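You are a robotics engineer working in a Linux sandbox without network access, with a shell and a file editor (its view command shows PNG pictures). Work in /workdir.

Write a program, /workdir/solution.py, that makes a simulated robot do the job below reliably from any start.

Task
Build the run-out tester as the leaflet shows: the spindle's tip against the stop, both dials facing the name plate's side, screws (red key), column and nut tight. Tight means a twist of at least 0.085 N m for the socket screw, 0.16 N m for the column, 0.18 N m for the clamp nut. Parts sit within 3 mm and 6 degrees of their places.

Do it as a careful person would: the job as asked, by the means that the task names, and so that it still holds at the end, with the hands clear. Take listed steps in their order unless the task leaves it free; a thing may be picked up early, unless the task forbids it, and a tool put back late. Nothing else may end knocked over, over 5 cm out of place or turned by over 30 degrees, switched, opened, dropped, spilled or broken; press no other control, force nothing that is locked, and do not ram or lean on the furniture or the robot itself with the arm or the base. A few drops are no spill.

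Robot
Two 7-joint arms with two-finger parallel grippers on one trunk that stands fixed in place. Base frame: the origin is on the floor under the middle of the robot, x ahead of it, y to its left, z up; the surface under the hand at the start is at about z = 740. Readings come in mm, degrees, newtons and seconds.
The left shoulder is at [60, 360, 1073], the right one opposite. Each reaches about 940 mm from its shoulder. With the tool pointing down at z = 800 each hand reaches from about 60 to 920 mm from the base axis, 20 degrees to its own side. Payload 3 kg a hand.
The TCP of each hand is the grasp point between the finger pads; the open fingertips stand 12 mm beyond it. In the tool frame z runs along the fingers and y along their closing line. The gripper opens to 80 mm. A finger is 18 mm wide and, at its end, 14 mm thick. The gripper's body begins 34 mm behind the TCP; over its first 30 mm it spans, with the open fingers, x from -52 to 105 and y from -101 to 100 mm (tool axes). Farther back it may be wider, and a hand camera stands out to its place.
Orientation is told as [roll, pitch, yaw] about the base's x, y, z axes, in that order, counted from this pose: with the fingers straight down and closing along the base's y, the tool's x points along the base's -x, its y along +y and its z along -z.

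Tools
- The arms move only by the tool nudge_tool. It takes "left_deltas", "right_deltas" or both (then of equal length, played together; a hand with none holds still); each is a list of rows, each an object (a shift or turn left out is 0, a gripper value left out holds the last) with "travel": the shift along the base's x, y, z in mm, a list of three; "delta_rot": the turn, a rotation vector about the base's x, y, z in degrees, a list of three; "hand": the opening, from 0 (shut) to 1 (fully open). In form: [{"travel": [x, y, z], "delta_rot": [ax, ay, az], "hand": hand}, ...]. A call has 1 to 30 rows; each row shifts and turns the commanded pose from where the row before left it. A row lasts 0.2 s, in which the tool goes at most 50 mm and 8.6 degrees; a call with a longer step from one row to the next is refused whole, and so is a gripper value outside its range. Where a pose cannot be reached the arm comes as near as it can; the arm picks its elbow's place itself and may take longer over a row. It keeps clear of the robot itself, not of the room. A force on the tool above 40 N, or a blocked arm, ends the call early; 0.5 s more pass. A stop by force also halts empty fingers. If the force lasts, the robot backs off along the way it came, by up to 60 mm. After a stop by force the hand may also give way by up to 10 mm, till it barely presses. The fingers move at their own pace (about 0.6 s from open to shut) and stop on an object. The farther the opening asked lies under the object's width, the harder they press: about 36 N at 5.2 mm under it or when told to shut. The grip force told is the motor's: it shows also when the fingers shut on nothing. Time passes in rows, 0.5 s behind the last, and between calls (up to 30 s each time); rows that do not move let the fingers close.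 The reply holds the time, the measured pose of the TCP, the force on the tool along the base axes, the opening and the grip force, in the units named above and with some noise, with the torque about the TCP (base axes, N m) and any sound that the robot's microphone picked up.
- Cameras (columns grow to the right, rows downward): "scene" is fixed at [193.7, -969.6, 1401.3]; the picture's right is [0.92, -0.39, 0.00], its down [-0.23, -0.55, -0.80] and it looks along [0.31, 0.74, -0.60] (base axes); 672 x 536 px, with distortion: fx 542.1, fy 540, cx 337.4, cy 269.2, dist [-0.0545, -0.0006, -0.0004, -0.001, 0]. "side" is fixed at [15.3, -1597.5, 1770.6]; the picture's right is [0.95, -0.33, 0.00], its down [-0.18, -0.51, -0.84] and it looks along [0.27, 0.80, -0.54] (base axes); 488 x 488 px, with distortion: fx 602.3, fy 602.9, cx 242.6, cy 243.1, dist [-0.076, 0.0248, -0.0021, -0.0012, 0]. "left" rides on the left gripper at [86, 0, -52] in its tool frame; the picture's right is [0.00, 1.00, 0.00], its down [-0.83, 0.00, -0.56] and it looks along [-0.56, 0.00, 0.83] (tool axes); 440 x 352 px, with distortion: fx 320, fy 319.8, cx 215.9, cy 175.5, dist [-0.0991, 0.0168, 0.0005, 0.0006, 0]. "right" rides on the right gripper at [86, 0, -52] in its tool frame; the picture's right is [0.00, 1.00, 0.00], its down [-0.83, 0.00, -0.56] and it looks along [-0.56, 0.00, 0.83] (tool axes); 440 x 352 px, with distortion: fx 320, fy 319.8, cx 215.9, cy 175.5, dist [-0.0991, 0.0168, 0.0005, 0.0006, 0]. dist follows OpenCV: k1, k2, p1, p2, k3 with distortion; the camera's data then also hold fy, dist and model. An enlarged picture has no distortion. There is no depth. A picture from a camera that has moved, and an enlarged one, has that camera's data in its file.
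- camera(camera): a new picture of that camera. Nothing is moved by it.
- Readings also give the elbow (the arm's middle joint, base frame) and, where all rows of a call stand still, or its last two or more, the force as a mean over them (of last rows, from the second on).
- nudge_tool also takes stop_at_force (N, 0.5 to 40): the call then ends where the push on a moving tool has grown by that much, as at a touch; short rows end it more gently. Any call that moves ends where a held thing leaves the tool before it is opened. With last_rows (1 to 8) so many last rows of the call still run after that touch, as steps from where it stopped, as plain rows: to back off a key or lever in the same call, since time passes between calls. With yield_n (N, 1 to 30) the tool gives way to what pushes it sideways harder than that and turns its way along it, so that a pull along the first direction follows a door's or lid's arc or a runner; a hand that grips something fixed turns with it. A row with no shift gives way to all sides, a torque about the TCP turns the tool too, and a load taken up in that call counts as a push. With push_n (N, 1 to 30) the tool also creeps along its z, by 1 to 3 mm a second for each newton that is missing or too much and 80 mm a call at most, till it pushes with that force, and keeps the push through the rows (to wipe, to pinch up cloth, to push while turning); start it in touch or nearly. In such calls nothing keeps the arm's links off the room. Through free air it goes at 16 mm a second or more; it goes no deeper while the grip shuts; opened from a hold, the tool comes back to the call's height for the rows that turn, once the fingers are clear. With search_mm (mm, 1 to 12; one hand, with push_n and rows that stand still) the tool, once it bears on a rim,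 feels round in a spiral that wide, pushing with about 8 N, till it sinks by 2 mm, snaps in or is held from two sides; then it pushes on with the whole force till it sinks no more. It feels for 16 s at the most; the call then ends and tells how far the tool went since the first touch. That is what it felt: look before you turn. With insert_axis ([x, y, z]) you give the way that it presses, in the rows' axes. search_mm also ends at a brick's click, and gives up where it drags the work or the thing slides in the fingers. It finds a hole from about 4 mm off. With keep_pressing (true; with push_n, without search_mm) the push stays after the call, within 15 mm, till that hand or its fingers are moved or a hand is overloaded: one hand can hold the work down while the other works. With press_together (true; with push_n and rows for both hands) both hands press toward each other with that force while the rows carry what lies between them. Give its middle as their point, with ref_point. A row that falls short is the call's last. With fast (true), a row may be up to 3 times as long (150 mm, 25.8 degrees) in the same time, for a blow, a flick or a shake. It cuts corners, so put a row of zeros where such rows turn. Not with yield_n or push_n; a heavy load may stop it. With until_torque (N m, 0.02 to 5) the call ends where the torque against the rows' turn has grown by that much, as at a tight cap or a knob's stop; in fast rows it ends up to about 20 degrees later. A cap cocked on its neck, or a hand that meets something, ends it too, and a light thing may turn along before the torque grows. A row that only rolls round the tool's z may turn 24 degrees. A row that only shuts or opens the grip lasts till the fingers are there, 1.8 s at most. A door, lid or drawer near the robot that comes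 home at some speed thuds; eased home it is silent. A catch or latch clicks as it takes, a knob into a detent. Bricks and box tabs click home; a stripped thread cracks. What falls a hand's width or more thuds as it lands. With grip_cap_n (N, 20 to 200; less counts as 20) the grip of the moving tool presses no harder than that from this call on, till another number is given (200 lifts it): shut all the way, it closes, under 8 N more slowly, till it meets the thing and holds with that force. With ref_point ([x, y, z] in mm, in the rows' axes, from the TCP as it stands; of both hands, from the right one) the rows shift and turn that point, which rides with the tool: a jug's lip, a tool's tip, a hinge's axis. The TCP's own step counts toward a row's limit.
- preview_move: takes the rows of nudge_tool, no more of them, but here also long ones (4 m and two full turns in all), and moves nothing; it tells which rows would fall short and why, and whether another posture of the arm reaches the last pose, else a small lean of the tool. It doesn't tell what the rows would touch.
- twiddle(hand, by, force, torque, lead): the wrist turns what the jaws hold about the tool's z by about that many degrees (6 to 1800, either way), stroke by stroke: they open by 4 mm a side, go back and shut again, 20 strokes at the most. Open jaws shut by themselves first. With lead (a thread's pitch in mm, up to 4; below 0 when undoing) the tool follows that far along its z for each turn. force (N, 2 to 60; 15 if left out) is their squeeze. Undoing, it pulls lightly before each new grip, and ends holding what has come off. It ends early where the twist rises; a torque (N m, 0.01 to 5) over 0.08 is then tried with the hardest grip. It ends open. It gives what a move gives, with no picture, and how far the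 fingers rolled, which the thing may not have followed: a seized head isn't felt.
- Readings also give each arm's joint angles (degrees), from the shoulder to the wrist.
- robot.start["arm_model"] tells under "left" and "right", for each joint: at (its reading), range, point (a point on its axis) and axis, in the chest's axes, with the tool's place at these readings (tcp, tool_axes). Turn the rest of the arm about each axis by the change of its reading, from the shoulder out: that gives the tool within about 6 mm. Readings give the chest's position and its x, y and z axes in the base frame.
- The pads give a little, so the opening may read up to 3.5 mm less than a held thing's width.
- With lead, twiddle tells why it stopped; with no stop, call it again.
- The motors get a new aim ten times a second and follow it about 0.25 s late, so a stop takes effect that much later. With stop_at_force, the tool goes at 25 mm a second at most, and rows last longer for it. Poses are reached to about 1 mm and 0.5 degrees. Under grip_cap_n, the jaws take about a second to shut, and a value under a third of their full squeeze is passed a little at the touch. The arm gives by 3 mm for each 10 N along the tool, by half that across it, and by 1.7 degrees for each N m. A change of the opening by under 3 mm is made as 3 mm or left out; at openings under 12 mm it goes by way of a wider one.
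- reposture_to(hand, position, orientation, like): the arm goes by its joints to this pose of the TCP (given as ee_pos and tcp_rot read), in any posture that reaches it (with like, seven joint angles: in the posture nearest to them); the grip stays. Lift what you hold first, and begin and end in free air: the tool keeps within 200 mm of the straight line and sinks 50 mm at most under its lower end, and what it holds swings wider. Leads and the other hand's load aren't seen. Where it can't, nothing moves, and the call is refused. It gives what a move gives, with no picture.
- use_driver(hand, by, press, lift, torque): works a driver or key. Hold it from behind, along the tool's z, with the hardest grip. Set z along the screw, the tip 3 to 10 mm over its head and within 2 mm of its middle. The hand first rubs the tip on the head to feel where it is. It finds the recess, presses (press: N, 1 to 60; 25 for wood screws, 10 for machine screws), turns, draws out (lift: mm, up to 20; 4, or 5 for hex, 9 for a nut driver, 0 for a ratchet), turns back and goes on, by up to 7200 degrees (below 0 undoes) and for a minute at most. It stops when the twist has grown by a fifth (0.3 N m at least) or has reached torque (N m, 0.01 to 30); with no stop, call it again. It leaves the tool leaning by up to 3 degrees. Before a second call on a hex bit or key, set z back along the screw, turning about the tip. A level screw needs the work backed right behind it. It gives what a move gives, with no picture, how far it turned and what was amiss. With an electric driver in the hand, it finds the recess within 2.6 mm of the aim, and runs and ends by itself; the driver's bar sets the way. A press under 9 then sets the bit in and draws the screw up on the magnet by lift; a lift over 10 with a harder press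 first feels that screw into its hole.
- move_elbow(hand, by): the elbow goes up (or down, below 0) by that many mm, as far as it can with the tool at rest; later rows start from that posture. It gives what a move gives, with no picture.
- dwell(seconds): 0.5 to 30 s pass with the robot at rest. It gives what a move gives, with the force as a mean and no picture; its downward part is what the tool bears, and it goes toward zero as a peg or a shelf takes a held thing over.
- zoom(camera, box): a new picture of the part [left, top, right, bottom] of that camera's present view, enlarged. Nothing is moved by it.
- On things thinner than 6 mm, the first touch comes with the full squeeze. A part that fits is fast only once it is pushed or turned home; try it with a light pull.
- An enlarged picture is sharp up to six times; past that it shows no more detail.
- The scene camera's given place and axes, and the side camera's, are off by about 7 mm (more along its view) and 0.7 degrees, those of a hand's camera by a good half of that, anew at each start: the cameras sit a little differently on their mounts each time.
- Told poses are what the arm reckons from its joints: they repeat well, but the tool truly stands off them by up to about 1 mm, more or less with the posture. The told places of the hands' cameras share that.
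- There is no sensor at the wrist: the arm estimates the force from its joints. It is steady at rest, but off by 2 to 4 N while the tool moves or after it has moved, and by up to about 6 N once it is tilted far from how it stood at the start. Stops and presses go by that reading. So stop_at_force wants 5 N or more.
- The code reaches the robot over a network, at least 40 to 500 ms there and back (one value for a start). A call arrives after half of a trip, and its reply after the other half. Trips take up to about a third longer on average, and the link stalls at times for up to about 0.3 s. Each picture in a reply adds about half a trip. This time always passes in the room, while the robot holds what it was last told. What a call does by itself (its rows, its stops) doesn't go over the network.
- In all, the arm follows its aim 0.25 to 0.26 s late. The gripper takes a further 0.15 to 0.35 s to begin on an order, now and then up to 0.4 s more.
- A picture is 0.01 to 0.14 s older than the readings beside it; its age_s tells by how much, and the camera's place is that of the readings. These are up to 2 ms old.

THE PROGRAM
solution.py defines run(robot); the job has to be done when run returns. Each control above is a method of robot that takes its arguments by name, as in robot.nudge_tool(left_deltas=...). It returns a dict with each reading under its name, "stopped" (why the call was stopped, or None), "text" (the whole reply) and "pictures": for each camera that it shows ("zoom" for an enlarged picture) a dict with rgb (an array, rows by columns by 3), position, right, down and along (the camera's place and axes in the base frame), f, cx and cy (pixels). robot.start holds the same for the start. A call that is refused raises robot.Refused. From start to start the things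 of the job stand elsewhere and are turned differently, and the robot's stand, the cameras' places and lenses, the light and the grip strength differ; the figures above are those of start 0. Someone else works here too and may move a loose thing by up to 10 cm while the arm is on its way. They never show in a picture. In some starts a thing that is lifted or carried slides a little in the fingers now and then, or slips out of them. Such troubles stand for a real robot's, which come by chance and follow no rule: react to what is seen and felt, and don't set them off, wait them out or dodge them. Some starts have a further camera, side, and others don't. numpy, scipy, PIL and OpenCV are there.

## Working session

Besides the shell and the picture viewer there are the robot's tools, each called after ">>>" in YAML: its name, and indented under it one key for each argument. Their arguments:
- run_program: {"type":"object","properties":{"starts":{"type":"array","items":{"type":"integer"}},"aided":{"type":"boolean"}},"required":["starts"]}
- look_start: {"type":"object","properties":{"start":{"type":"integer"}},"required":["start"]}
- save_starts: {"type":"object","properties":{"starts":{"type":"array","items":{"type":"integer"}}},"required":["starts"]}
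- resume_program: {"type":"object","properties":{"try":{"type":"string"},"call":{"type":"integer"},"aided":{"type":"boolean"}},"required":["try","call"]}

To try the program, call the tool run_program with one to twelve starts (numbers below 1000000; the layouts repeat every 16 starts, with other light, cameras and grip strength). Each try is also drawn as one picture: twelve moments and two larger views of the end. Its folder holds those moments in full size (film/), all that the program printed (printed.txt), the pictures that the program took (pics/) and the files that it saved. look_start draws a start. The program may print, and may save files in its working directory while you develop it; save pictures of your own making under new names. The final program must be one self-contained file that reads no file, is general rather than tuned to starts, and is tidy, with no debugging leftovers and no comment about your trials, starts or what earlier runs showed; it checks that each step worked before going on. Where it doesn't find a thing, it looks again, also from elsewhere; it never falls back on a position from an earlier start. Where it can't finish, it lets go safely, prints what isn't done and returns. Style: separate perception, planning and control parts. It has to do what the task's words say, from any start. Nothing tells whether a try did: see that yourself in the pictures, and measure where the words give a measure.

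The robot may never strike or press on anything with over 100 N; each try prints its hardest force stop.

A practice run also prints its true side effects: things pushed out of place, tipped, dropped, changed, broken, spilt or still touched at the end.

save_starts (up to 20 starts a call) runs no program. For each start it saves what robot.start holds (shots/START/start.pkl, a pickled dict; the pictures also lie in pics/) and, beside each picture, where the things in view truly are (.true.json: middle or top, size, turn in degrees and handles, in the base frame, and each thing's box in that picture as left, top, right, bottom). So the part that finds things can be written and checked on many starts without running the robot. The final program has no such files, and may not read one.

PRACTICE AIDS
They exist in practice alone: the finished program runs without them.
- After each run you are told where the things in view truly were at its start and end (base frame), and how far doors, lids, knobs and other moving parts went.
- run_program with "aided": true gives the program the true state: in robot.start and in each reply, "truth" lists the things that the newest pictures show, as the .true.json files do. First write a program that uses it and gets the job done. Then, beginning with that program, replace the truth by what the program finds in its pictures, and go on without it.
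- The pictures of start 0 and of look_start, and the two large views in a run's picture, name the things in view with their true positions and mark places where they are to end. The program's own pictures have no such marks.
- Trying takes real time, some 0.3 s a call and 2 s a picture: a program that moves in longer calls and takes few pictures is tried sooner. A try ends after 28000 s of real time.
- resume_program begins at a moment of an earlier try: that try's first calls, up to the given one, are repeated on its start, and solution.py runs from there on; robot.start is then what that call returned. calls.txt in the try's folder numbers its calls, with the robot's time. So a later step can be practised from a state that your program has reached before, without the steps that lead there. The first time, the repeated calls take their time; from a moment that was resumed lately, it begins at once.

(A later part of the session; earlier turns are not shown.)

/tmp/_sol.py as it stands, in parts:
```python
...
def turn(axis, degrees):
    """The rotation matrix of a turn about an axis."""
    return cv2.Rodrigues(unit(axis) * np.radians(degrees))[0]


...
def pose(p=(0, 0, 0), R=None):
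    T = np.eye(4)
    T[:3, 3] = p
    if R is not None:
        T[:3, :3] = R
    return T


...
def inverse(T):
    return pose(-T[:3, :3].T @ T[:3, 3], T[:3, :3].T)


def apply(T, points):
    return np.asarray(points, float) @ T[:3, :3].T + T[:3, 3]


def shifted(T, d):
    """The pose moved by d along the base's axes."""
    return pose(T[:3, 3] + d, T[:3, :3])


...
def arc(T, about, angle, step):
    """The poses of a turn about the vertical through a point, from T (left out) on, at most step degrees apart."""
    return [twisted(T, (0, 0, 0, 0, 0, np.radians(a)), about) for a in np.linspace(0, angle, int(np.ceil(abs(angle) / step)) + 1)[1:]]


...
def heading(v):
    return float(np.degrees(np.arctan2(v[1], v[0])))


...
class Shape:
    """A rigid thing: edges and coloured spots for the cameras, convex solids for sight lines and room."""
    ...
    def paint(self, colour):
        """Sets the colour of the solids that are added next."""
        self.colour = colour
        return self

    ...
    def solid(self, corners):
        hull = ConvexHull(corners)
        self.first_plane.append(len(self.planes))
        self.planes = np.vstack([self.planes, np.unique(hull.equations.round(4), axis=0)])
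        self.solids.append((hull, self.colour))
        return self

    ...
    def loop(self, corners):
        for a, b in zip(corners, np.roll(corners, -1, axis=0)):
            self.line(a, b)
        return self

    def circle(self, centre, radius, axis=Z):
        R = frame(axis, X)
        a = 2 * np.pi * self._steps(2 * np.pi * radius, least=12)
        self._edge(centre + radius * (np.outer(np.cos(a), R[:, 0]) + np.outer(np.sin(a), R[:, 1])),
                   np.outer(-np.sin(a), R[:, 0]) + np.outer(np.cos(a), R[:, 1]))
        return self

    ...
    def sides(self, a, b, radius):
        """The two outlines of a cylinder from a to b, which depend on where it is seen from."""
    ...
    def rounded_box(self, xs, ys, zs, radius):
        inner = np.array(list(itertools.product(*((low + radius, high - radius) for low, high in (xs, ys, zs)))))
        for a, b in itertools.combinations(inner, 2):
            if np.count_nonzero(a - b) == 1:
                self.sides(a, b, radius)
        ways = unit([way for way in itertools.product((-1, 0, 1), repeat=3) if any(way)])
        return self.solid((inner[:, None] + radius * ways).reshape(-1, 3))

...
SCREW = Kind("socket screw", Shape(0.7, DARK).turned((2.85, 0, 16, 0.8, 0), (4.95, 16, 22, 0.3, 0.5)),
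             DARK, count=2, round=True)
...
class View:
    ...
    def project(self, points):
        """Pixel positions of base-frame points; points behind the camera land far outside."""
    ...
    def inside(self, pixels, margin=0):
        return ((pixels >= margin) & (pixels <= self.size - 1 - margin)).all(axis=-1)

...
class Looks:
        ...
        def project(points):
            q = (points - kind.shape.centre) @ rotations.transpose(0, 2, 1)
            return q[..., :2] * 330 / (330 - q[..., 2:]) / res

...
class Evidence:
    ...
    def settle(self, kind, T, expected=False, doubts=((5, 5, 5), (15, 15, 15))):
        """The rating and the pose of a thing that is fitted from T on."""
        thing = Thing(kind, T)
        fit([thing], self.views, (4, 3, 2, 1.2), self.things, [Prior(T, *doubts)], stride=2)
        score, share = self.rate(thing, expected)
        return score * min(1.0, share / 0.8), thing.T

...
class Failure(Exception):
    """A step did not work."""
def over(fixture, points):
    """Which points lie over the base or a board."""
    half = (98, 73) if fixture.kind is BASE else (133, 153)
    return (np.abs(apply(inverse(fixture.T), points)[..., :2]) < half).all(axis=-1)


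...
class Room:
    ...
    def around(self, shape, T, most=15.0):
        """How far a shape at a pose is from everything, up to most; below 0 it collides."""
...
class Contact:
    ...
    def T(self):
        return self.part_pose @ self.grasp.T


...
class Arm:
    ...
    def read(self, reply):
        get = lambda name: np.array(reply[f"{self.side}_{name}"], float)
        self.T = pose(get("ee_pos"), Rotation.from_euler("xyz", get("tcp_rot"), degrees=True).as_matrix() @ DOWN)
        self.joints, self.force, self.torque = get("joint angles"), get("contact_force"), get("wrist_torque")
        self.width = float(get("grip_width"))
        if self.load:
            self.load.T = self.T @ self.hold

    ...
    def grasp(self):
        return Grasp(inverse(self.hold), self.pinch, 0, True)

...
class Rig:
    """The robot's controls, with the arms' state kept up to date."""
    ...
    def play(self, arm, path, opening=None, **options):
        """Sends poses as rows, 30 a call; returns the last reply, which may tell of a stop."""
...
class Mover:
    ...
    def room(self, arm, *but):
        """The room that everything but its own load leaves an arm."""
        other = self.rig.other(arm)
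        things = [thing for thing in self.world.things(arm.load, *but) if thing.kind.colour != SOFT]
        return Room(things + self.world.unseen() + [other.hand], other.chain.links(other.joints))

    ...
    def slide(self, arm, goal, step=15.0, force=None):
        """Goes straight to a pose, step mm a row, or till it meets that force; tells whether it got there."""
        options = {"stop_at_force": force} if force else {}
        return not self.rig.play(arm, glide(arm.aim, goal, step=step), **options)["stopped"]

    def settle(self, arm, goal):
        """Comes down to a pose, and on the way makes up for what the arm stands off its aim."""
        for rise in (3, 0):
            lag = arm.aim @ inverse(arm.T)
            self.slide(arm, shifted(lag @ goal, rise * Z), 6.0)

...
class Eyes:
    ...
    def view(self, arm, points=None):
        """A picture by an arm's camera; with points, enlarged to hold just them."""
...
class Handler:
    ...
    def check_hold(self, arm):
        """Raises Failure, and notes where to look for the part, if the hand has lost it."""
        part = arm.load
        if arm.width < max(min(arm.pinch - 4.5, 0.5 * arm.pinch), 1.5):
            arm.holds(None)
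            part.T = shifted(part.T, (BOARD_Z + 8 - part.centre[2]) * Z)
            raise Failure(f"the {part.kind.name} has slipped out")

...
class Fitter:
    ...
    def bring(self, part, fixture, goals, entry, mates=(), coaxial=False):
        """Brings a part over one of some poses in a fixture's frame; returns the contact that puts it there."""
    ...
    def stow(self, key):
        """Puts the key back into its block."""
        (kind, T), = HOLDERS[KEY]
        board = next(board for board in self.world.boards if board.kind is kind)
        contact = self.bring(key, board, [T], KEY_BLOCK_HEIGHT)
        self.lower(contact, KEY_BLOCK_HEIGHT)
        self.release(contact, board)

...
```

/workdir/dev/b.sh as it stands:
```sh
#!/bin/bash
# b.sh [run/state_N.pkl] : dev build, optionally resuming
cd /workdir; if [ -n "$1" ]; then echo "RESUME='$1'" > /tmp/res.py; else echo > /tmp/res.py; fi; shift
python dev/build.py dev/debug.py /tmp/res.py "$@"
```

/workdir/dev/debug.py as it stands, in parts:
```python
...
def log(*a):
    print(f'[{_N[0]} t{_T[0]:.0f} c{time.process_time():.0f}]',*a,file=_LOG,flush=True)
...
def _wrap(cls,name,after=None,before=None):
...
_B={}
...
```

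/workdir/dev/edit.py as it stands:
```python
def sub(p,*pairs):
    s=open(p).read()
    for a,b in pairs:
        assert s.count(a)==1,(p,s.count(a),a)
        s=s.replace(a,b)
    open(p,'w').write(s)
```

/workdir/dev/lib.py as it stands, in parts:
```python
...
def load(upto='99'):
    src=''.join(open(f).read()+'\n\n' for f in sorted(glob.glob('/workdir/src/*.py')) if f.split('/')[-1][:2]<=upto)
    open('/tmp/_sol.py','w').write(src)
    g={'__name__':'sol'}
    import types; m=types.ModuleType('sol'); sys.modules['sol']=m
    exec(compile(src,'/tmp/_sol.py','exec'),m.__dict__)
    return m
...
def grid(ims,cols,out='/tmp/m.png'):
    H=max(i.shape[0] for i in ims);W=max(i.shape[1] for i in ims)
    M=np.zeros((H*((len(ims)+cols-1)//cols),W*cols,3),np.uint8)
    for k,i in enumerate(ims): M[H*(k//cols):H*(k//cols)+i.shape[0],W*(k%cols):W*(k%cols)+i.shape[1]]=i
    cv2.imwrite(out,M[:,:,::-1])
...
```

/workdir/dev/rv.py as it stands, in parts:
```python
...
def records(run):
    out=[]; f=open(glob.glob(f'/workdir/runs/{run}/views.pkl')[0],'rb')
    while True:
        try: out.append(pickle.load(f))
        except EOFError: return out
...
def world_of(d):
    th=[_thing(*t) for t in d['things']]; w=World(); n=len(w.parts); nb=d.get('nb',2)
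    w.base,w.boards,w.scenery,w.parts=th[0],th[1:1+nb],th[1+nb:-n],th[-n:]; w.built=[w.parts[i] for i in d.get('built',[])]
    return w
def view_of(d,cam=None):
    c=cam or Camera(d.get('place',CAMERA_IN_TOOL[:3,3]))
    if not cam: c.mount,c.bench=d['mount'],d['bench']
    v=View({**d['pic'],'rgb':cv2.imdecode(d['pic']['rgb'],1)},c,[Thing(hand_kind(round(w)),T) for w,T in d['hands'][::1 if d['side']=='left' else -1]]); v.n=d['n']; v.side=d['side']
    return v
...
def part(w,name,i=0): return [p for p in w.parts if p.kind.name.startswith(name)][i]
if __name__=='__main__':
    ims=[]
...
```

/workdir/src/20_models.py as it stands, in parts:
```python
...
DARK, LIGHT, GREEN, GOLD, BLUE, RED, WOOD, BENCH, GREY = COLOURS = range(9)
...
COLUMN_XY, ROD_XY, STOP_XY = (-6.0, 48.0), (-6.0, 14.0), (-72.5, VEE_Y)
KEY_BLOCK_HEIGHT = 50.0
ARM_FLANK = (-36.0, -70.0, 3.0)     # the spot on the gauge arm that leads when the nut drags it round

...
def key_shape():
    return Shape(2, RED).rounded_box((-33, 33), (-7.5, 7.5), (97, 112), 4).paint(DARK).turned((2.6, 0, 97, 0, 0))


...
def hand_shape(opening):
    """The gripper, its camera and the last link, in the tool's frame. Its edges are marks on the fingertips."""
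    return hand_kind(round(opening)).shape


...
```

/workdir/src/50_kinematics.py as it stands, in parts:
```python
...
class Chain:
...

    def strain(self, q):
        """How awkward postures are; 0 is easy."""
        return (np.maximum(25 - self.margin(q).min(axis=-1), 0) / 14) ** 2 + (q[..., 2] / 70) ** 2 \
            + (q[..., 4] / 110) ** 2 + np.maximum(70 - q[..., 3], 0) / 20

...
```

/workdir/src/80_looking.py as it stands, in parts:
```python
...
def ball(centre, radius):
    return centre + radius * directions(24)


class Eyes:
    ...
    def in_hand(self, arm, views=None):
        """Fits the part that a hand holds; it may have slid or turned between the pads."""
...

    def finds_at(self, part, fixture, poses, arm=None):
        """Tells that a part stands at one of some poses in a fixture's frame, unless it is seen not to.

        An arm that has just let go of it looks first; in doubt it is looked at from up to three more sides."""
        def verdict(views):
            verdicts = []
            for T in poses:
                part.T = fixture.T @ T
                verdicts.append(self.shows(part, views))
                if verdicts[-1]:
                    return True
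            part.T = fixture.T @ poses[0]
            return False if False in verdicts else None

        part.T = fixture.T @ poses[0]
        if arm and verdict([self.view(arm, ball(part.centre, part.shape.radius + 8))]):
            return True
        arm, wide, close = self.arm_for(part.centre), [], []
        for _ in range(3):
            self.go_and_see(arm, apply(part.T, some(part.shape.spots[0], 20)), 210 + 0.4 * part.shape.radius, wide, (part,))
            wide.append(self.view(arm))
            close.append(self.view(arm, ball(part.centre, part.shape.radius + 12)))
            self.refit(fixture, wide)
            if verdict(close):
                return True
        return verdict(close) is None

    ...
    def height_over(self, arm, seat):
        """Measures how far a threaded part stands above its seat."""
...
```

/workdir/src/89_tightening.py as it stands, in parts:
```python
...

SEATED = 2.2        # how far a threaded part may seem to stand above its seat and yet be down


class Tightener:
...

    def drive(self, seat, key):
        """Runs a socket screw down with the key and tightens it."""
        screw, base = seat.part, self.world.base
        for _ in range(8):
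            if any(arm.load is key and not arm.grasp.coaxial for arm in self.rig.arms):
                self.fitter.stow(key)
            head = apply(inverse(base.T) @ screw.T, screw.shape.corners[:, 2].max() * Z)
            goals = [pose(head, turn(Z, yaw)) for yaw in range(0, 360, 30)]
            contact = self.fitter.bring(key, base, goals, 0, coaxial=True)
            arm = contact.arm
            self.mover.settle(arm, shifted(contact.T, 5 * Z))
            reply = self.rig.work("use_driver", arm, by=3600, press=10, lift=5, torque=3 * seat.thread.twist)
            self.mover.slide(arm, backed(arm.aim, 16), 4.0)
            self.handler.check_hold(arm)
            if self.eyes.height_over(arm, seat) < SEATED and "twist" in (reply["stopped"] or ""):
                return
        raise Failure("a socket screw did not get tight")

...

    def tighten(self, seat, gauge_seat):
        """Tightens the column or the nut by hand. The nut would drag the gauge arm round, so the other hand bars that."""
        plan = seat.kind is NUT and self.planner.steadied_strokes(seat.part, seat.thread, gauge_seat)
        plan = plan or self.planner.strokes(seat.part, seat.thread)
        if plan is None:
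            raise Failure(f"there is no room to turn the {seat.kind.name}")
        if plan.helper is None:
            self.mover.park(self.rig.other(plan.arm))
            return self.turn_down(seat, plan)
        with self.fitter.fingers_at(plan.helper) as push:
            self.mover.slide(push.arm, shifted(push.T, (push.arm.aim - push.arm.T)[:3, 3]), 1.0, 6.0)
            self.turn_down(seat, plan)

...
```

View /tmp/m.png

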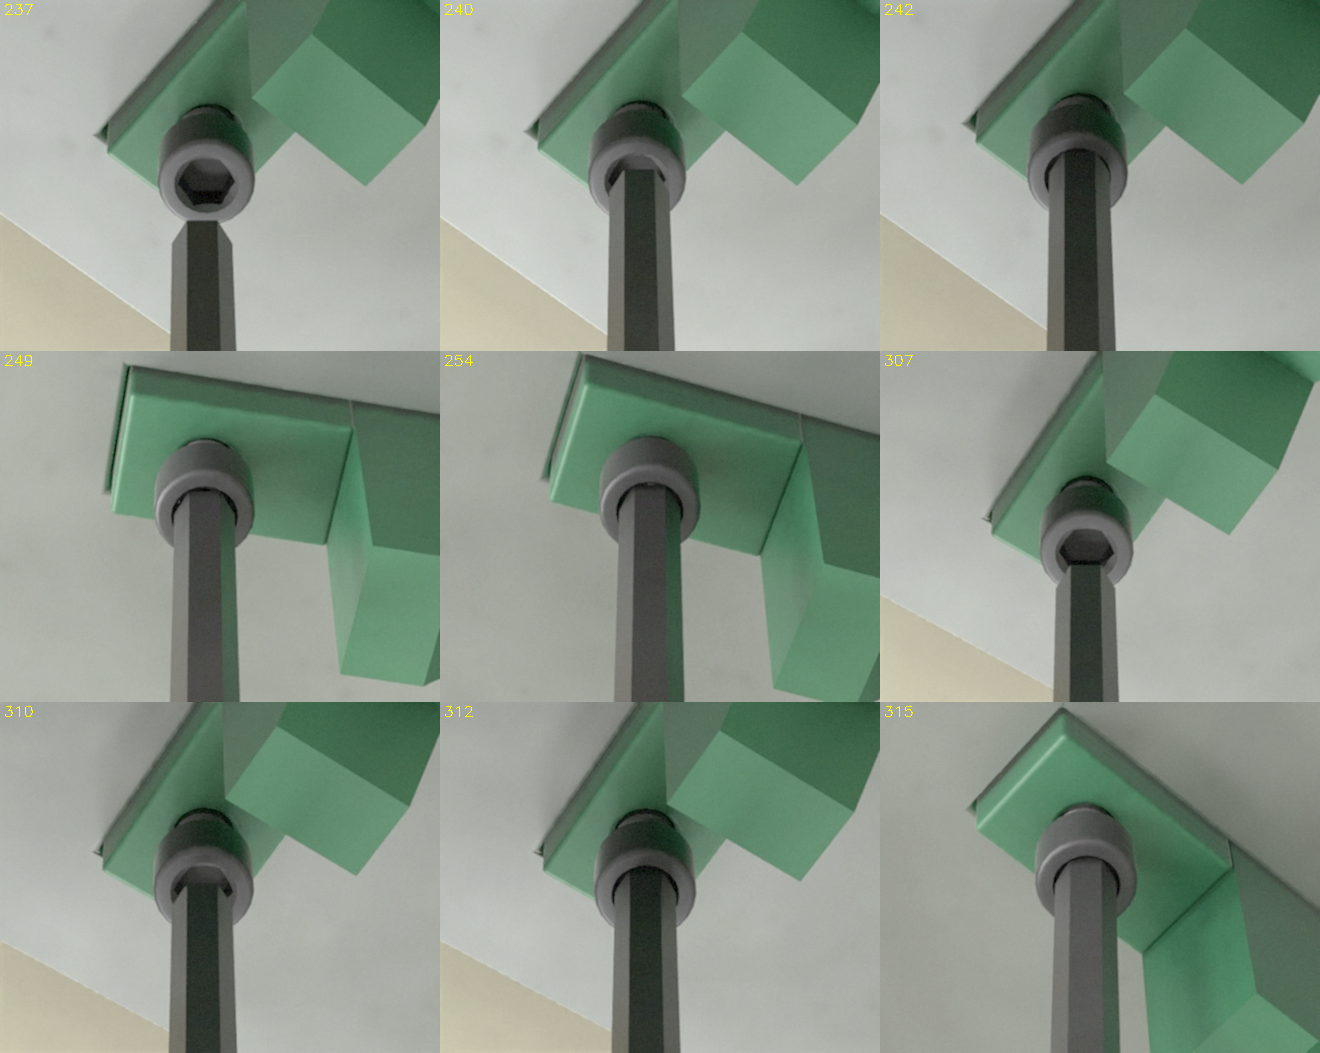

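```bash
cd /workdir; sed -n 110,305p src/10_geometry.py | sed -n 1,100p; sed -n 1,110p src/30_view.py
```

```text
    return a[on] * (1 - u) + b[on] * u * (1 - v) + c[on] * u * v, on


class Shape:
    """A rigid thing: edges and coloured spots for the cameras, convex solids for sight lines and room."""

    FACETS = 14

    def __init__(self, spacing, colour):
        self.spacing, self.colour = spacing, colour
        self.points, self.tangents = np.zeros((0, 3)), np.zeros((0, 3))
        self.limb_centres, self.limb_axes, self.limb_radii = np.zeros((0, 3)), np.zeros((0, 3)), np.zeros(0)
        self.planes, self.first_plane = np.zeros((0, 4)), []
        self.solids, self.holes = [], []

    def paint(self, colour):
        """Sets the colour of the solids that are added next."""
        self.colour = colour
        return self

    def _steps(self, length, least=1):
        n = max(least, int(round(length / self.spacing)))
        return (np.arange(n) + 0.5) / n

    def _edge(self, points, tangents):
        self.points = np.vstack([self.points, points])
        self.tangents = np.vstack([self.tangents, np.broadcast_to(tangents, np.shape(points))])

    def solid(self, corners):
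        hull = ConvexHull(corners)
        self.first_plane.append(len(self.planes))
        self.planes = np.vstack([self.planes, np.unique(hull.equations.round(4), axis=0)])
        self.solids.append((hull, self.colour))
        return self

    def line(self, a, b):
        a, b = np.asarray(a, float), np.asarray(b, float)
        self._edge(a + np.outer(self._steps(np.linalg.norm(b - a)), b - a), unit(b - a))
        return self

    def loop(self, corners):
        for a, b in zip(corners, np.roll(corners, -1, axis=0)):
            self.line(a, b)
        return self

    def circle(self, centre, radius, axis=Z):
        R = frame(axis, X)
        a = 2 * np.pi * self._steps(2 * np.pi * radius, least=12)
        self._edge(centre + radius * (np.outer(np.cos(a), R[:, 0]) + np.outer(np.sin(a), R[:, 1])),
                   np.outer(-np.sin(a), R[:, 0]) + np.outer(np.cos(a), R[:, 1]))
        return self

    def prism(self, outline, along, pieces=None):
        """An outline swept along a vector; pieces lists its convex parts by corner numbers."""
        outline = np.asarray(outline, float)
        self.loop(outline).loop(outline + along)
        for corner in outline:
            self.line(corner, corner + along)
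        for piece in pieces or [range(len(outline))]:
            self.solid(np.vstack([outline[list(piece)], outline[list(piece)] + along]))
        return self

    def box(self, xs, ys, zs):
        return self.prism(rectangle(xs, ys, zs[0]), Z * (zs[1] - zs[0]))

    def turned(self, *sections, centre=(0, 0, 0), axis=Z):
        """Coaxial cylinders, each as (radius, from, to, chamfer at from, chamfer at to)."""
        R, centre = frame(axis, X), np.asarray(centre, float)
        a = 2 * np.pi * np.arange(self.FACETS) / self.FACETS
        ring = np.outer(np.cos(a), R[:, 0]) + np.outer(np.sin(a), R[:, 1])
        for radius, z0, z1, c0, c1 in sections:
            for r, z in ((radius - c0 / 2, z0 + c0 / 2), (radius - c1 / 2, z1 - c1 / 2)):
                self.circle(centre + z * R[:, 2], r, axis)
            rims = [(radius - c0, z0), (radius, z0 + c0), (radius, z1 - c1), (radius - c1, z1)]
            self.solid(np.vstack([centre + z * R[:, 2] + r * ring for r, z in rims]))
            self.sides(centre + (z0 + c0) * R[:, 2], centre + (z1 - c1) * R[:, 2], radius)
        return self

    def sides(self, a, b, radius):
        """The two outlines of a cylinder from a to b, which depend on where it is seen from."""
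        centres = a + np.outer(self._steps(np.linalg.norm(b - a)), b - a)
        for side in (radius, -radius):
            self.limb_centres = np.vstack([self.limb_centres, centres])
            self.limb_axes = np.vstack([self.limb_axes, np.tile(unit(b - a), (len(centres), 1))])
            self.limb_radii = np.append(self.limb_radii, np.full(len(centres), side))
        return self

    def rounded_box(self, xs, ys, zs, radius):
        inner = np.array(list(itertools.product(*((low + radius, high - radius) for low, high in (xs, ys, zs)))))
        for a, b in itertools.combinations(inner, 2):
            if np.count_nonzero(a - b) == 1:
                self.sides(a, b, radius)
        ways = unit([way for way in itertools.product((-1, 0, 1), repeat=3) if any(way)])
        return self.solid((inner[:, None] + radius * ways).reshape(-1, 3))

    def hole(self, centre, radius):
        self.holes.append((np.asarray(centre, float), radius))
        return self.circle(self.holes[-1][0], radius)

    @cached_property
# ======================================================================================
# Perception: pictures
# ======================================================================================

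PIXEL_ORIGIN = 0.5
EDGE_CONTRAST = 5.0
DIRECTIONS = 8


def ramp(x, low, high):
    return np.clip((x - low) / (high - low), 0, 1)


def colour_norm(d):
    """The size of a colour difference, with hue counting more than brightness."""
    grey = d.mean(axis=-1)
    return np.sqrt(grey ** 2 + 1.5 * ((d - grey[..., None]) ** 2).sum(axis=-1))


def edge_quality(along, across):
    """From 0 to 1: how surely a change of colour along a normal is an edge with that normal."""
    clean = np.maximum(along - 0.7 * across - 1.0, 0)
    return clean ** 2 / (clean ** 2 + EDGE_CONTRAST ** 2) * (0.7 + 0.3 * clean / (clean + 25))


def tints(rgb, blur):
    """Redness, greenness and brightness on a log scale; shade changes only the last."""
    r, g, b = np.moveaxis(np.log(cv2.GaussianBlur(rgb.astype(np.float32), (0, 0), blur) + 4), -1, 0)
    return np.stack([r - b, g - (r + b) / 2, (r + g + b) / 3], axis=-1)


class Camera:
    """A hand's camera: its told place in the tool's frame, its offset from that, and the bench's tint in it."""

    def __init__(self, place):
        self.place, self.mount = place, np.eye(4)
        self.bench = np.zeros(3, np.float32)

    def balance(self, rgb):
        """Finds the bench's tint in a wide picture: it is common there, and so is the boards' redder one."""
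        t = tints(rgb, 1.5).reshape(-1, 3)
        counts, reds, greens = np.histogram2d(t[:, 0], t[:, 1], (80, 60), ((-0.4, 1.2), (-0.25, 0.35)))
        counts = cv2.GaussianBlur(counts, (0, 0), 1.5)
        both = counts[:-18] * np.sqrt(counts[18:])
        i, j = np.unravel_index(both.argmax(), both.shape)
        near = (np.abs(t[:, 0] - reds[i]) < 0.07) & (np.abs(t[:, 1] - greens[j]) < 0.035)
        self.bench = np.median(t[near], axis=0)


class View:
    """One picture with its camera. hands are the robot's hands as things, the camera's own first."""

    def __init__(self, picture, camera, hands):
        self.rgb, self.camera, self.hands = np.asarray(picture["rgb"]), camera, hands
        u, _, vt = np.linalg.svd(np.column_stack([picture["right"], picture["down"], picture["along"]]))
        self.told = pose(apply(hands[0].T, camera.place), u @ vt)
        self.f = np.array([picture["f"], picture.get("fy", picture["f"])], float)
        self.c = np.array([picture["cx"], picture["cy"]], float)
        self.dist = np.asarray(picture.get("dist", np.zeros(5)), float)
        self.size = np.array(self.rgb.shape[1::-1])
        self.tones = np.sqrt(cv2.GaussianBlur(self.rgb.astype(np.float32), (0, 0), 0.7) + 6) * 16
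        self.place()

    def place(self, correction=np.eye(4)):
        self.T = correction @ self.told @ self.camera.mount
        self.eye = self.T[:3, 3]

    def project(self, points):
        """Pixel positions of base-frame points; points behind the camera land far outside."""
        q = (points - self.eye) @ self.T[:3, :3]
        z = np.maximum(q[..., 2], 1e-3)
        x, y = q[..., 0] / z, q[..., 1] / z
        if self.dist.any():
            k1, k2, p1, p2, _ = self.dist
            r2 = np.minimum(x * x + y * y, 1.5)
            g = 1 + r2 * (k1 + r2 * k2)
            x, y = x * g + 2 * p1 * x * y + p2 * (r2 + 2 * x * x), y * g + p1 * (r2 + 2 * y * y) + 2 * p2 * x * y
        return np.clip(np.stack([x, y], axis=-1) * self.f + self.c - PIXEL_ORIGIN, -9999, 9999)

    def rays(self, pixels):
        K = np.array([[self.f[0], 0, self.c[0]], [0, self.f[1], self.c[1]], [0, 0, 1]])
        pixels = np.asarray(pixels, float).reshape(-1, 1, 2) + PIXEL_ORIGIN
        xy = cv2.undistortPoints(pixels, K, self.dist)[:, 0]
        return unit(np.column_stack([xy, np.ones(len(xy))]) @ self.T[:3, :3].T)

    def on_level(self, pixels, z):
        """Where the sight lines of pixels meet a level plane."""
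        rays = self.rays(pixels)
        return self.eye + rays * ((z - self.eye[2]) / np.minimum(rays[:, 2], -1e-3))[:, None]

    def inside(self, pixels, margin=0):
        return ((pixels >= margin) & (pixels <= self.size - 1 - margin)).all(axis=-1)

    def scale(self, point):
        """Pixels per millimetre at a point."""
        return self.f[0] / max((point - self.eye) @ self.T[:3, 2], 1.0)

    def sees(self, points, others=(), but=None):
        """Which points are in the picture and not behind the hands or other things, but one."""
        seen = self.inside(self.project(points), 3)
        if seen.any():
            middle = points.mean(0)
            spread = np.linalg.norm(points - middle, axis=1).max()
            sight = unit(self.eye - middle)
            for thing, shrink in [(t, -1.0) for t in self.hands] + [(t, 0.7) for t in others]:
                off = thing.centre - middle
                if seen.any() and thing is not but and np.linalg.norm(off - sight * max(off @ sight, 0)) < spread + thing.shape.radius:
                    back = inverse(thing.T)
                    seen[seen] = ~thing.shape.hides(apply(back, points[seen]), apply(back, self.eye), shrink)
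        return seen
```

```bash
cd /workdir; cat > dev/t_hex.py <<'EOF'
from rv import *
def cases():
    out=[]
    for run in ['034_start69']+[f'032_start{s}' for s in (72,69,70,75,77,67,74)]:
        k=0
        for d in records(run):
            if d['pic']['f']<1200: continue
            w=world_of(d); v=view_of(d)
            for s in [p for p in w.parts if p.kind is SCREW and p.T is not None and p.T[2,2]>0.99 and over(w.base,p.centre)]:
                top=apply(s.T,22*Z)
                key=part(w,'key')
                if v.inside(v.project(top),120) and np.linalg.norm(v.eye-top)<240 and key.T is not None and 8<np.linalg.norm(key.T[:3,3]-top)<40 and k<6:
                    out.append((run,d['n'],v,w,s)); k+=1
    return out
def rect(v,top,h=7,n=168):
    g=np.linspace(-h,h,n); P=np.stack([*np.meshgrid(g,-g),np.zeros((n,n))],-1)+top
    q=v.project(P).astype(np.float32); return cv2.remap(v.rgb,q[...,0],q[...,1],cv2.INTER_CUBIC)
if __name__=='__main__':
    ims=[]
    for run,n,v,w,s in cases():
        im=rect(v,apply(s.T,22*Z)).astype(float); im=np.clip(im*150/np.percentile(im[50:120,50:120],90),0,255).astype(np.uint8)
        cv2.putText(im,f'{run[-2:]}:{n}',(3,14),0,0.5,(255,255,0)); ims.append(im)
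    grid(ims,8)
EOF
cd dev; python t_hex.py
```

```text
(no output)
```

View /tmp/m.png

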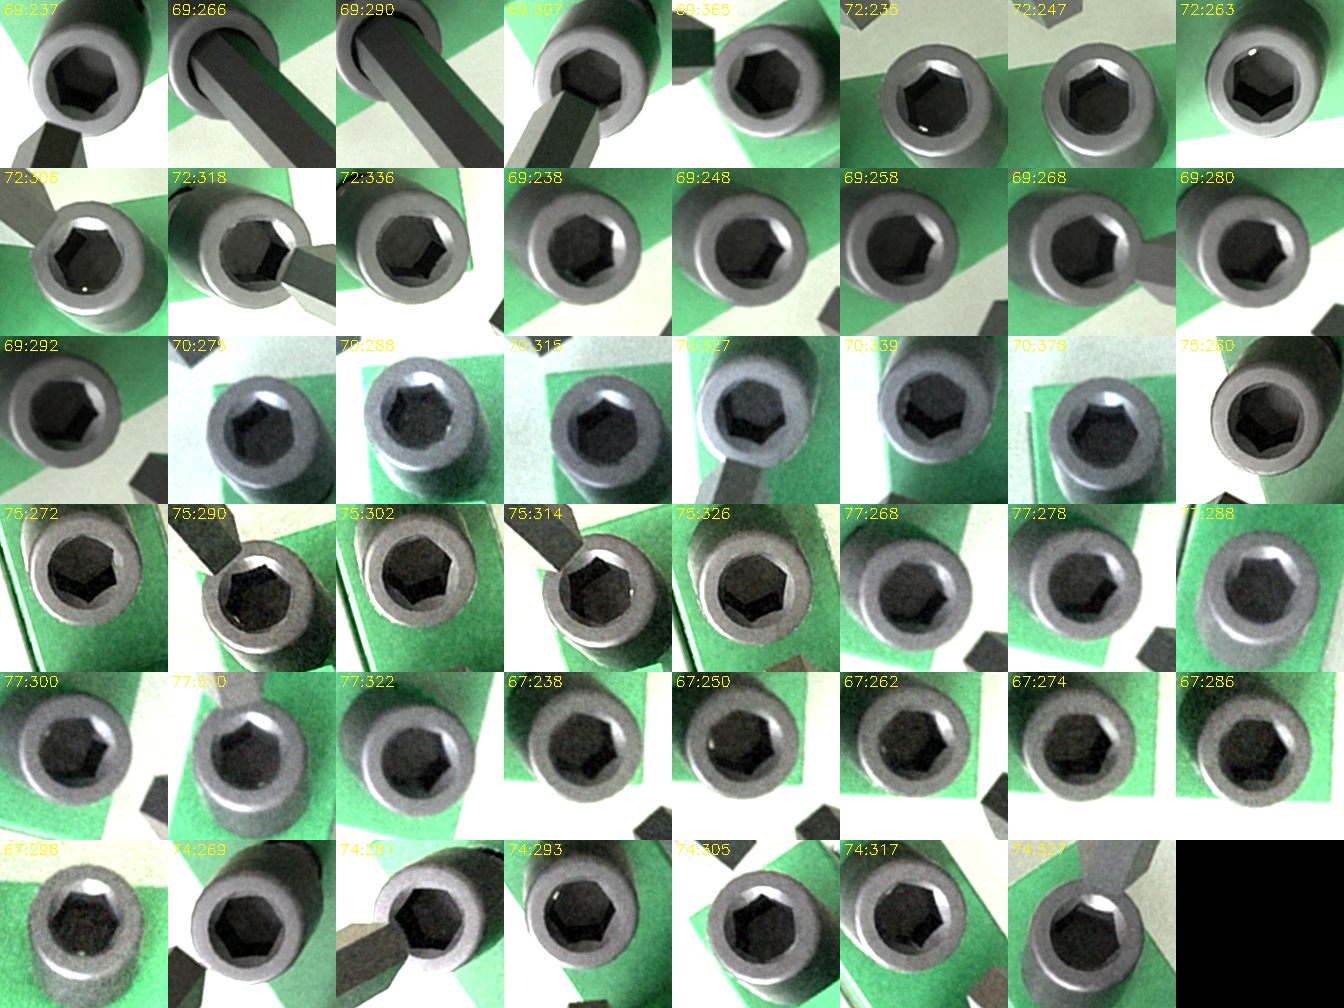

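```bash
cd /workdir; cat > src/45_socket.py <<'EOF'
# ======================================================================================
# Perception: the socket in a screw's head
# ======================================================================================

SOCKET_FLAT = 2.7       # from the socket's middle to its flats


def socket_in(view, near):
    """Where a view shows a dark hexagon on the level of a point near it: its rating, its middle and the heading of a flat."""
    x, y = np.meshgrid(*[np.arange(-80, 81) / 10] * 2)
    plane = near + np.dstack([x, y, 0 * x])
    shade = cv2.remap(view.tones.mean(axis=2), view.project(plane).astype(np.float32), None, cv2.INTER_LINEAR)
    inner, rated = np.s_[40:-40, 40:-40], []
    for angle in range(0, 60, 3):
        beyond = np.max([plane[inner] @ way - near @ way for way in (turn(Z, angle + k) @ X for k in range(0, 360, 60))], axis=0) - SOCKET_FLAT
        rim = beyond * np.exp(-(beyond / 0.3) ** 2) / (beyond + SOCKET_FLAT).clip(1)
        _, score, _, (column, row) = cv2.minMaxLoc(cv2.filter2D(np.log(shade), -1, rim / np.abs(rim).sum())[inner])
        rated.append((score, plane[inner][row, column], angle))
    return max(rated, key=lambda entry: entry[0])
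EOF
cat >> dev/t_hex.py <<'EOF'
    ims=[]
    for run,n,v,w,s in cases():
        top=apply(s.T,22*Z); t=time.time(); sc,c,a=socket_in(v,top)
        im=rect(v,c).astype(float); im=np.clip(im*150/np.percentile(im[50:120,50:120],90),0,255).astype(np.uint8).copy()
        for k in range(6):
            p=turn(Z,a+30+60*k)@X*3.12*167/14; cv2.circle(im,(int(83.5+p[0]),int(83.5-p[1])),2,(255,0,0),-1)
        cv2.putText(im,f'{run[-2:]}:{n} {sc:.3f}',(3,14),0,0.5,(255,255,0)); ims.append(im)
    print(time.time()-t); grid(ims,8)
EOF
cd dev; python t_hex.py
```

```text
0.06592869758605957
```

View /tmp/m.png

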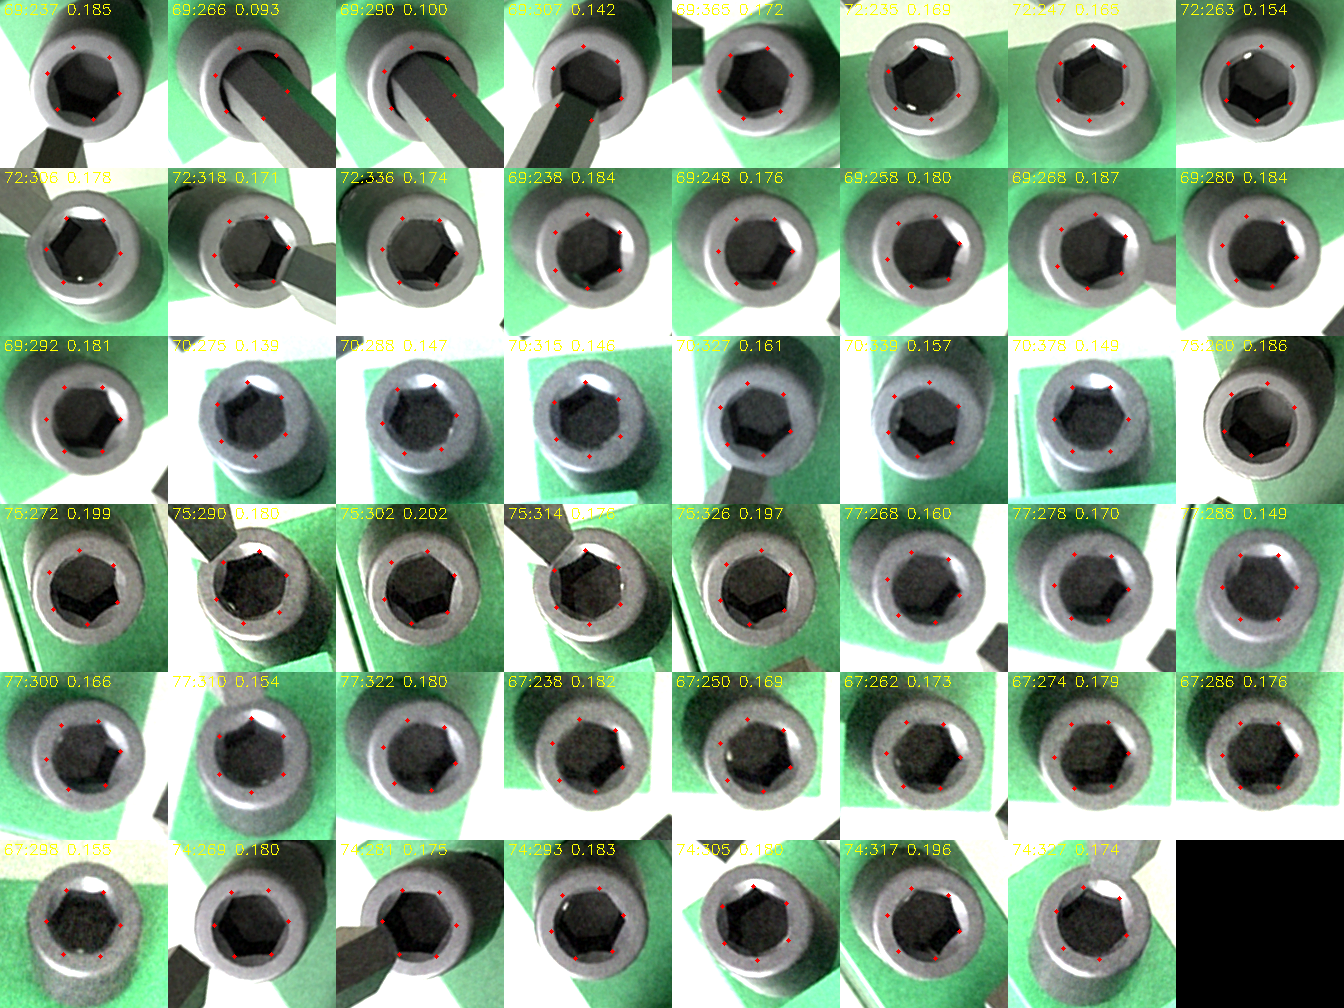

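```bash
cd /workdir; cat dev/edit.py; python - <<'EOF'
import sys; sys.path.insert(0,'dev')
from edit import sub
sub('src/20_models.py',("""    return Shape(2, RED).rounded_box((-33, 33), (-7.5, 7.5), (97, 112), 4).paint(DARK).turned((2.6, 0, 97, 0, 0))
""","""    tip = np.array([2.89 * turn(Z, angle) @ Y for angle in range(0, 360, 60)])
    shape = Shape(2, RED).rounded_box((-33, 33), (-7.5, 7.5), (97, 112), 4)
    shape.paint(DARK).solid(np.vstack([tip, tip + 97 * Z])).sides(0 * Z, 97 * Z, 2.85)
    shape.spacing = 0.4
    return shape.loop(tip)
"""),("KEY_BLOCK_HEIGHT = 50.0\n","KEY_BLOCK_HEIGHT, SCREW_LENGTH = 50.0, 22.0\n"))
sub('src/80_looking.py',('''    def finds_at(self''','''    def socket(self, arm, near):
        """Looks at the key in a hand and at the socket under it: its middle, on the level of near, and the heading of a flat."""
        key = arm.load
        close = self.view(arm, ball((near + key.T[:3, 3]) / 2, 12))
        self.in_hand(arm, [self.view(arm, ball(key.centre, key.shape.radius)), close])
        key.score, middle, flat = socket_in(close, near)
        if key.score < SOCKET_SEEN:
            raise Failure("the screw's socket is not to be seen")
        return middle, flat

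    def finds_at(self'''))
sub('src/45_socket.py',("to its flats\n","to its flats\nSOCKET_SEEN = 0.11      # the least rating of a socket\n"))
s=open('src/89_tightening.py').read()
a=s.index('    def drive('); b=s.index('    def tighten(')
s=s[:a]+'''    def free_arc(self, arm, angle, step, opening):
        """As much of a turn about the held part's axis as the room and the wrist allow."""
        room, (least, most) = self.mover.room(arm), arm.chain.roll_left(arm.joints)
        path = arc(arm.aim, (arm.aim @ arm.hold)[:3, 3], np.clip(angle, least, most), step)
        return list(itertools.takewhile(lambda T: room.around(hand_shape(opening), T, 3) > 2, path))

    def start_thread(self, contact):
        """Turns a part that has just been set on its thread for as far as there is room, so that the thread takes."""
        path = self.free_arc(contact.arm, -90, 6, contact.opening)
        if path:
            self.rig.play(contact.arm, path, until_torque=0.25)

    # ---- with the key

    def drive(self, seat, key):
        """Runs a socket screw down with the key, stroke by stroke, and tightens it."""
        screw, base, thread = seat.part, self.world.base, seat.thread
        if any(arm.load is key and not arm.grasp.coaxial for arm in self.rig.arms):
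            self.fitter.stow(key)
        head = lambda: apply(screw.T, SCREW_LENGTH * Z)
        goals = [pose(apply(inverse(base.T), head() + 4 * Z), turn(Z, yaw)) for yaw in range(0, 360, 30)]
        arm = self.fitter.bring(key, base, goals, 0, coaxial=True).arm
        left = self.eyes.height_over(arm, seat)
        top = self.feel_head(arm, head())
        misses = 0
        for _ in range(24):
            self.wind_back(arm, top)
            top, _, flat = self.eyes.socket(arm, top)[0], 0, self.eyes.flat
            if not self.enter(arm, top, flat, PECKS[misses % len(PECKS)]):
                top[2], misses = key.T[2, 3], misses + 1
                continue
            turned, tight = self.key_stroke(arm, thread, left > 2.0)
            top, left, misses = top - thread.pitch * turned / 360 * Z, left - thread.pitch * turned / 360, 0
            if tight:
                break
        self.mover.slide(arm, shifted(arm.aim, 18 * Z), 4.0)
        if self.eyes.height_over(arm, seat) > SEATED or not tight:
            raise Failure("the socket screw did not get tight")

    def with_tip_at(self, arm, point, yaw=None):
        """The tool pose that has the key upright, its tip at a point and its handle along yaw."""
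        return pose(point, turn(Z, heading(arm.load.T[:3, 0]) if yaw is None else yaw)) @ inverse(arm.hold)

    def feel_head(self, arm, near):
        """The middle of a screw's top, on the level at which the key's tip is felt to touch its rim."""
        middle = self.eyes.socket(arm, near)[0]
        self.mover.slide(arm, self.with_tip_at(arm, middle + 3 * Z + 3.5 * arm.load.T[:3, 1]), 6.0)
        if self.mover.slide(arm, shifted(arm.aim, -9 * Z), 0.8, 5.0):
            raise Failure("the key did not meet the screw")
        return np.array([*middle[:2], arm.load.T[2, 3]])

    def wind_back(self, arm, top):
        """Lifts the key to where the camera sees the socket past it, and turns it back as far as it goes."""
        self.mover.slide(arm, shifted(arm.aim, (top[2] + 13 - arm.load.T[2, 3]) * Z), 6.0)
        path = self.free_arc(arm, 360, 25, arm.width)
        if path:
            self.rig.play(arm, path, fast=True)
        self.handler.check_hold(arm)

    def enter(self, arm, top, flat, offset):
        """Turns the key to suit the socket and lets it down; tells whether it has gone in."""
        yaw = heading(arm.load.T[:3, 0])
        yaw -= (yaw - flat + 6) % 60 - 6
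        self.mover.settle(arm, self.with_tip_at(arm, top + 1.0 * Z + turn(Z, yaw) @ (*offset, 0), yaw))
        self.mover.slide(arm, shifted(arm.aim, -4 * Z), 2.0)
        return arm.load.T[2, 3] < top[2] - 1.8

    def key_stroke(self, arm, thread, quick):
        """Turns the key clockwise as far as it goes; returns how far that was, and whether the screw is tight."""
        start, turned = arm.T, 0.0
        self.mover.slide(arm, self.with_tip_at(arm, arm.load.T[:3, 3]))
        stops = 0
        while stops < 3:
            step = 3 if stops else 25 if quick else 8.3
            path = self.free_arc(arm, -20 if stops else -360, step, arm.width)
            if len(path) < 3:
                break
            before = arm.joints[6]
            path = [shifted(T, -thread.pitch * step * (i + 1) / 360 * Z) for i, T in enumerate(path)]
            reply = self.rig.play(arm, path, until_torque=0.2 if stops else 0.3, **({"fast": True} if step > 9 else {}))
            turned += arm.joints[6] - before
            stops = stops + 1 if reply["stopped"] else 0
        self.rig.play(arm, arc(arm.aim, (arm.aim @ arm.hold)[:3, 3], 4, 4))
        return turned, stops == 3

    # ---- by hand

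'''+s[b:]
s=s.replace("top, _, flat = self.eyes.socket(arm, top)[0], 0, self.eyes.flat","top, flat = self.eyes.socket(arm, top)")
s=s.replace("and yet be down\n","and yet be down\nPECKS = ((0, 0), (0, 0), (0.8, 0), (-0.8, 0), (0, 0.7), (0, -0.7))      # where the key tries for a socket, in turn\n")
open('src/89_tightening.py','w').write(s)
sub('src/50_kinematics.py',('''    def strain(self''','''    def roll_left(self, q):
        """How far the tool, pointing down, can turn from a posture: clockwise (below 0) and the other way."""
        rolls = q[6], q[6] + q[4] * max(np.cos(np.radians(q[5])), 0)
        return min(max(rolls) - self.high[6] + 6, 0), max(min(rolls) - self.low[6] - 6, 0)

    def strain(self'''))
EOF
cat > dev/x_key.py <<'EOF'
def rep(arm,tag,top):
    tip=(arm.T@arm.hold)[:3,3]
    log(tag,'q7',arm.joints[6],'tip',(tip-top).round(1).tolist(),'tool',(arm.T[:3,:3].T@(tip-top)).round(1).tolist()[:2],'lag',(arm.aim-arm.T)[:3,3].round(1).tolist(),'F',arm.force.round(1).tolist(),'Tz',arm.torque[2])
_wrap(Eyes,'socket',lambda s,r,arm,near: log('socket',f'{arm.load.score:.3f}',r[0].round(1),r[1],'tip in tool',arm.hold[:3,3].round(1)))
_wrap(Tightener,'enter',lambda s,r,arm,top,flat,off: rep(arm,f'enter {r} {off}',top))
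_wrap(Tightener,'feel_head',lambda s,r,arm,near: log('felt',(r-near).round(1),arm.force.round(1)))
_wrap(Tightener,'key_stroke',lambda s,r,arm,th,q: log('key_stroke',q,r,arm.load.T[:3,3].round(1),arm.force.round(1),arm.torque))
_pl2=Rig.play
def _p2(s,arm,path,opening=None,**o):
    r=_pl2(s,arm,path,opening,**o)
    if 'until_torque' in o: log('    turn',len(path),o,r['stopped'] and r['stopped'][:18],'q7',arm.joints[6],'Tz',arm.torque[2],'F',arm.force.round(1),'crack' in r['text'])
    return r
Rig.play=_p2
_ent=Tightener.enter
def _scan(s,arm,top,flat,off):
    if not _B.get('scanned'):
        _B['scanned']=1
        yaw=heading(arm.load.T[:3,0]); yaw-=(yaw-flat+6)%60-6
        for o,d in [((0,0),0)]+[((x,0),0) for x in(-1.5,-1,-.5,.5,1,1.5)]+[((0,y),0) for y in(-1.5,-1,-.5,.5,1,1.5)]+[((0,0),d) for d in(-8,-15,-30)]:
            s.mover.settle(arm,s.with_tip_at(arm,top+1.0*Z+turn(Z,yaw)@(*o,0),yaw+d)); p=arm.T[:3,:3].T@(arm.load.T[:3,3]-top)
            s.mover.slide(arm,shifted(arm.aim,(-4 if o!=(0,0) or d else -7)*Z),2.0); rep(arm,f'peck {o} {d} from {p.round(1)[:2]}',top)
            s.mover.slide(arm,shifted(arm.aim,7*Z),4.0)
        s.wind_back(arm,top); top[:],flat=s.eyes.socket(arm,top)
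    return _ent(s,arm,top,flat,off)
Tightener.enter=_scan
def main(job):
    for seat in job.seats[2:4]:
        for k in range(2):
            try: job.tightener.drive(seat,job.key); break
            except Failure as f: log('FAIL',f)
EOF
dev/b.sh 032_start69/state_209.pkl dev/x_key.py
```

```text
def sub(p,*pairs):
    s=open(p).read()
    for a,b in pairs:
        assert s.count(a)==1,(p,s.count(a),a)
        s=s.replace(a,b)
    open(p,'w').write(s)
3471 lines
```

>>> resume_program:
  try: "032_start69"
  call: 209

```text
start 69: the program ran to its end; ended at 772 s after 252 calls; force stops 0; side effects: tee key is still touched; picture: runs/035_start69/film.png
truly, at the start (base frame, mm): tester base middle [425.0, 64.0, 751.0], turned -59.0 degrees; vee block middle [339.0, 422.0, 767.0], turned 3.0 degrees; vee block middle [356.0, 503.0, 767.0], turned -55.0 degrees; end stop middle [471.0, 347.0, 782.0], turned -93.0 degrees; guide rod middle [468.0, 287.0, 800.0], turned -93.0 degrees; test spindle middle [557.0, 367.0, 770.0], turned 39.0 degrees; height sleeve middle [436.0, -410.0, 754.0], turned 4.0 degrees; gauge arm middle [366.0, -178.0, 766.0], turned -180.0 degrees; thrust washer middle [490.0, -106.0, 754.0], turned -95.0 degrees; dial indicator middle [427.0, -274.0, 759.0], turned -21.0 degrees; dial indicator middle [538.0, -350.0, 759.0], turned -155.0 degrees; socket screw middle [524.0, 462.0, 754.0], turned 86.0 degrees; socket screw middle [525.0, 430.0, 754.0], turned 1.0 degrees; column middle [478.0, -311.0, 807.0], turned -90.0 degrees; clamp nut middle [305.0, -379.0, 754.0], turned 123.0 degrees; red tee key middle [353.0, 292.0, 806.0], turned -93.0 degrees
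truly, at the end (base frame, mm): tester base middle [426.0, 64.0, 751.0], turned -59.0 degrees; vee block middle [417.0, 14.0, 774.0], turned -59.0 degrees; vee block middle [371.0, 89.0, 774.0], turned -59.0 degrees; end stop middle [471.0, 346.0, 782.0], turned -93.0 degrees; guide rod middle [468.0, 286.0, 800.0], turned -93.0 degrees; test spindle middle [557.0, 367.0, 770.0], turned -3.0 degrees; height sleeve middle [436.0, -410.0, 754.0], turned 4.0 degrees; gauge arm middle [366.0, -178.0, 766.0], turned -180.0 degrees; thrust washer middle [490.0, -106.0, 754.0], turned -95.0 degrees; dial indicator middle [427.0, -274.0, 759.0], turned -21.0 degrees; dial indicator middle [538.0, -350.0, 759.0], turned -155.0 degrees; socket screw middle [402.0, 5.0, 767.0], turned 2.0 degrees; socket screw middle [356.0, 80.0, 762.0], turned 162.0 degrees; column middle [478.0, -311.0, 807.0], turned -90.0 degrees; clamp nut middle [305.0, -379.0, 754.0], turned 123.0 degrees; red tee key middle [354.0, 293.0, 870.0], turned -93.0 degrees
```

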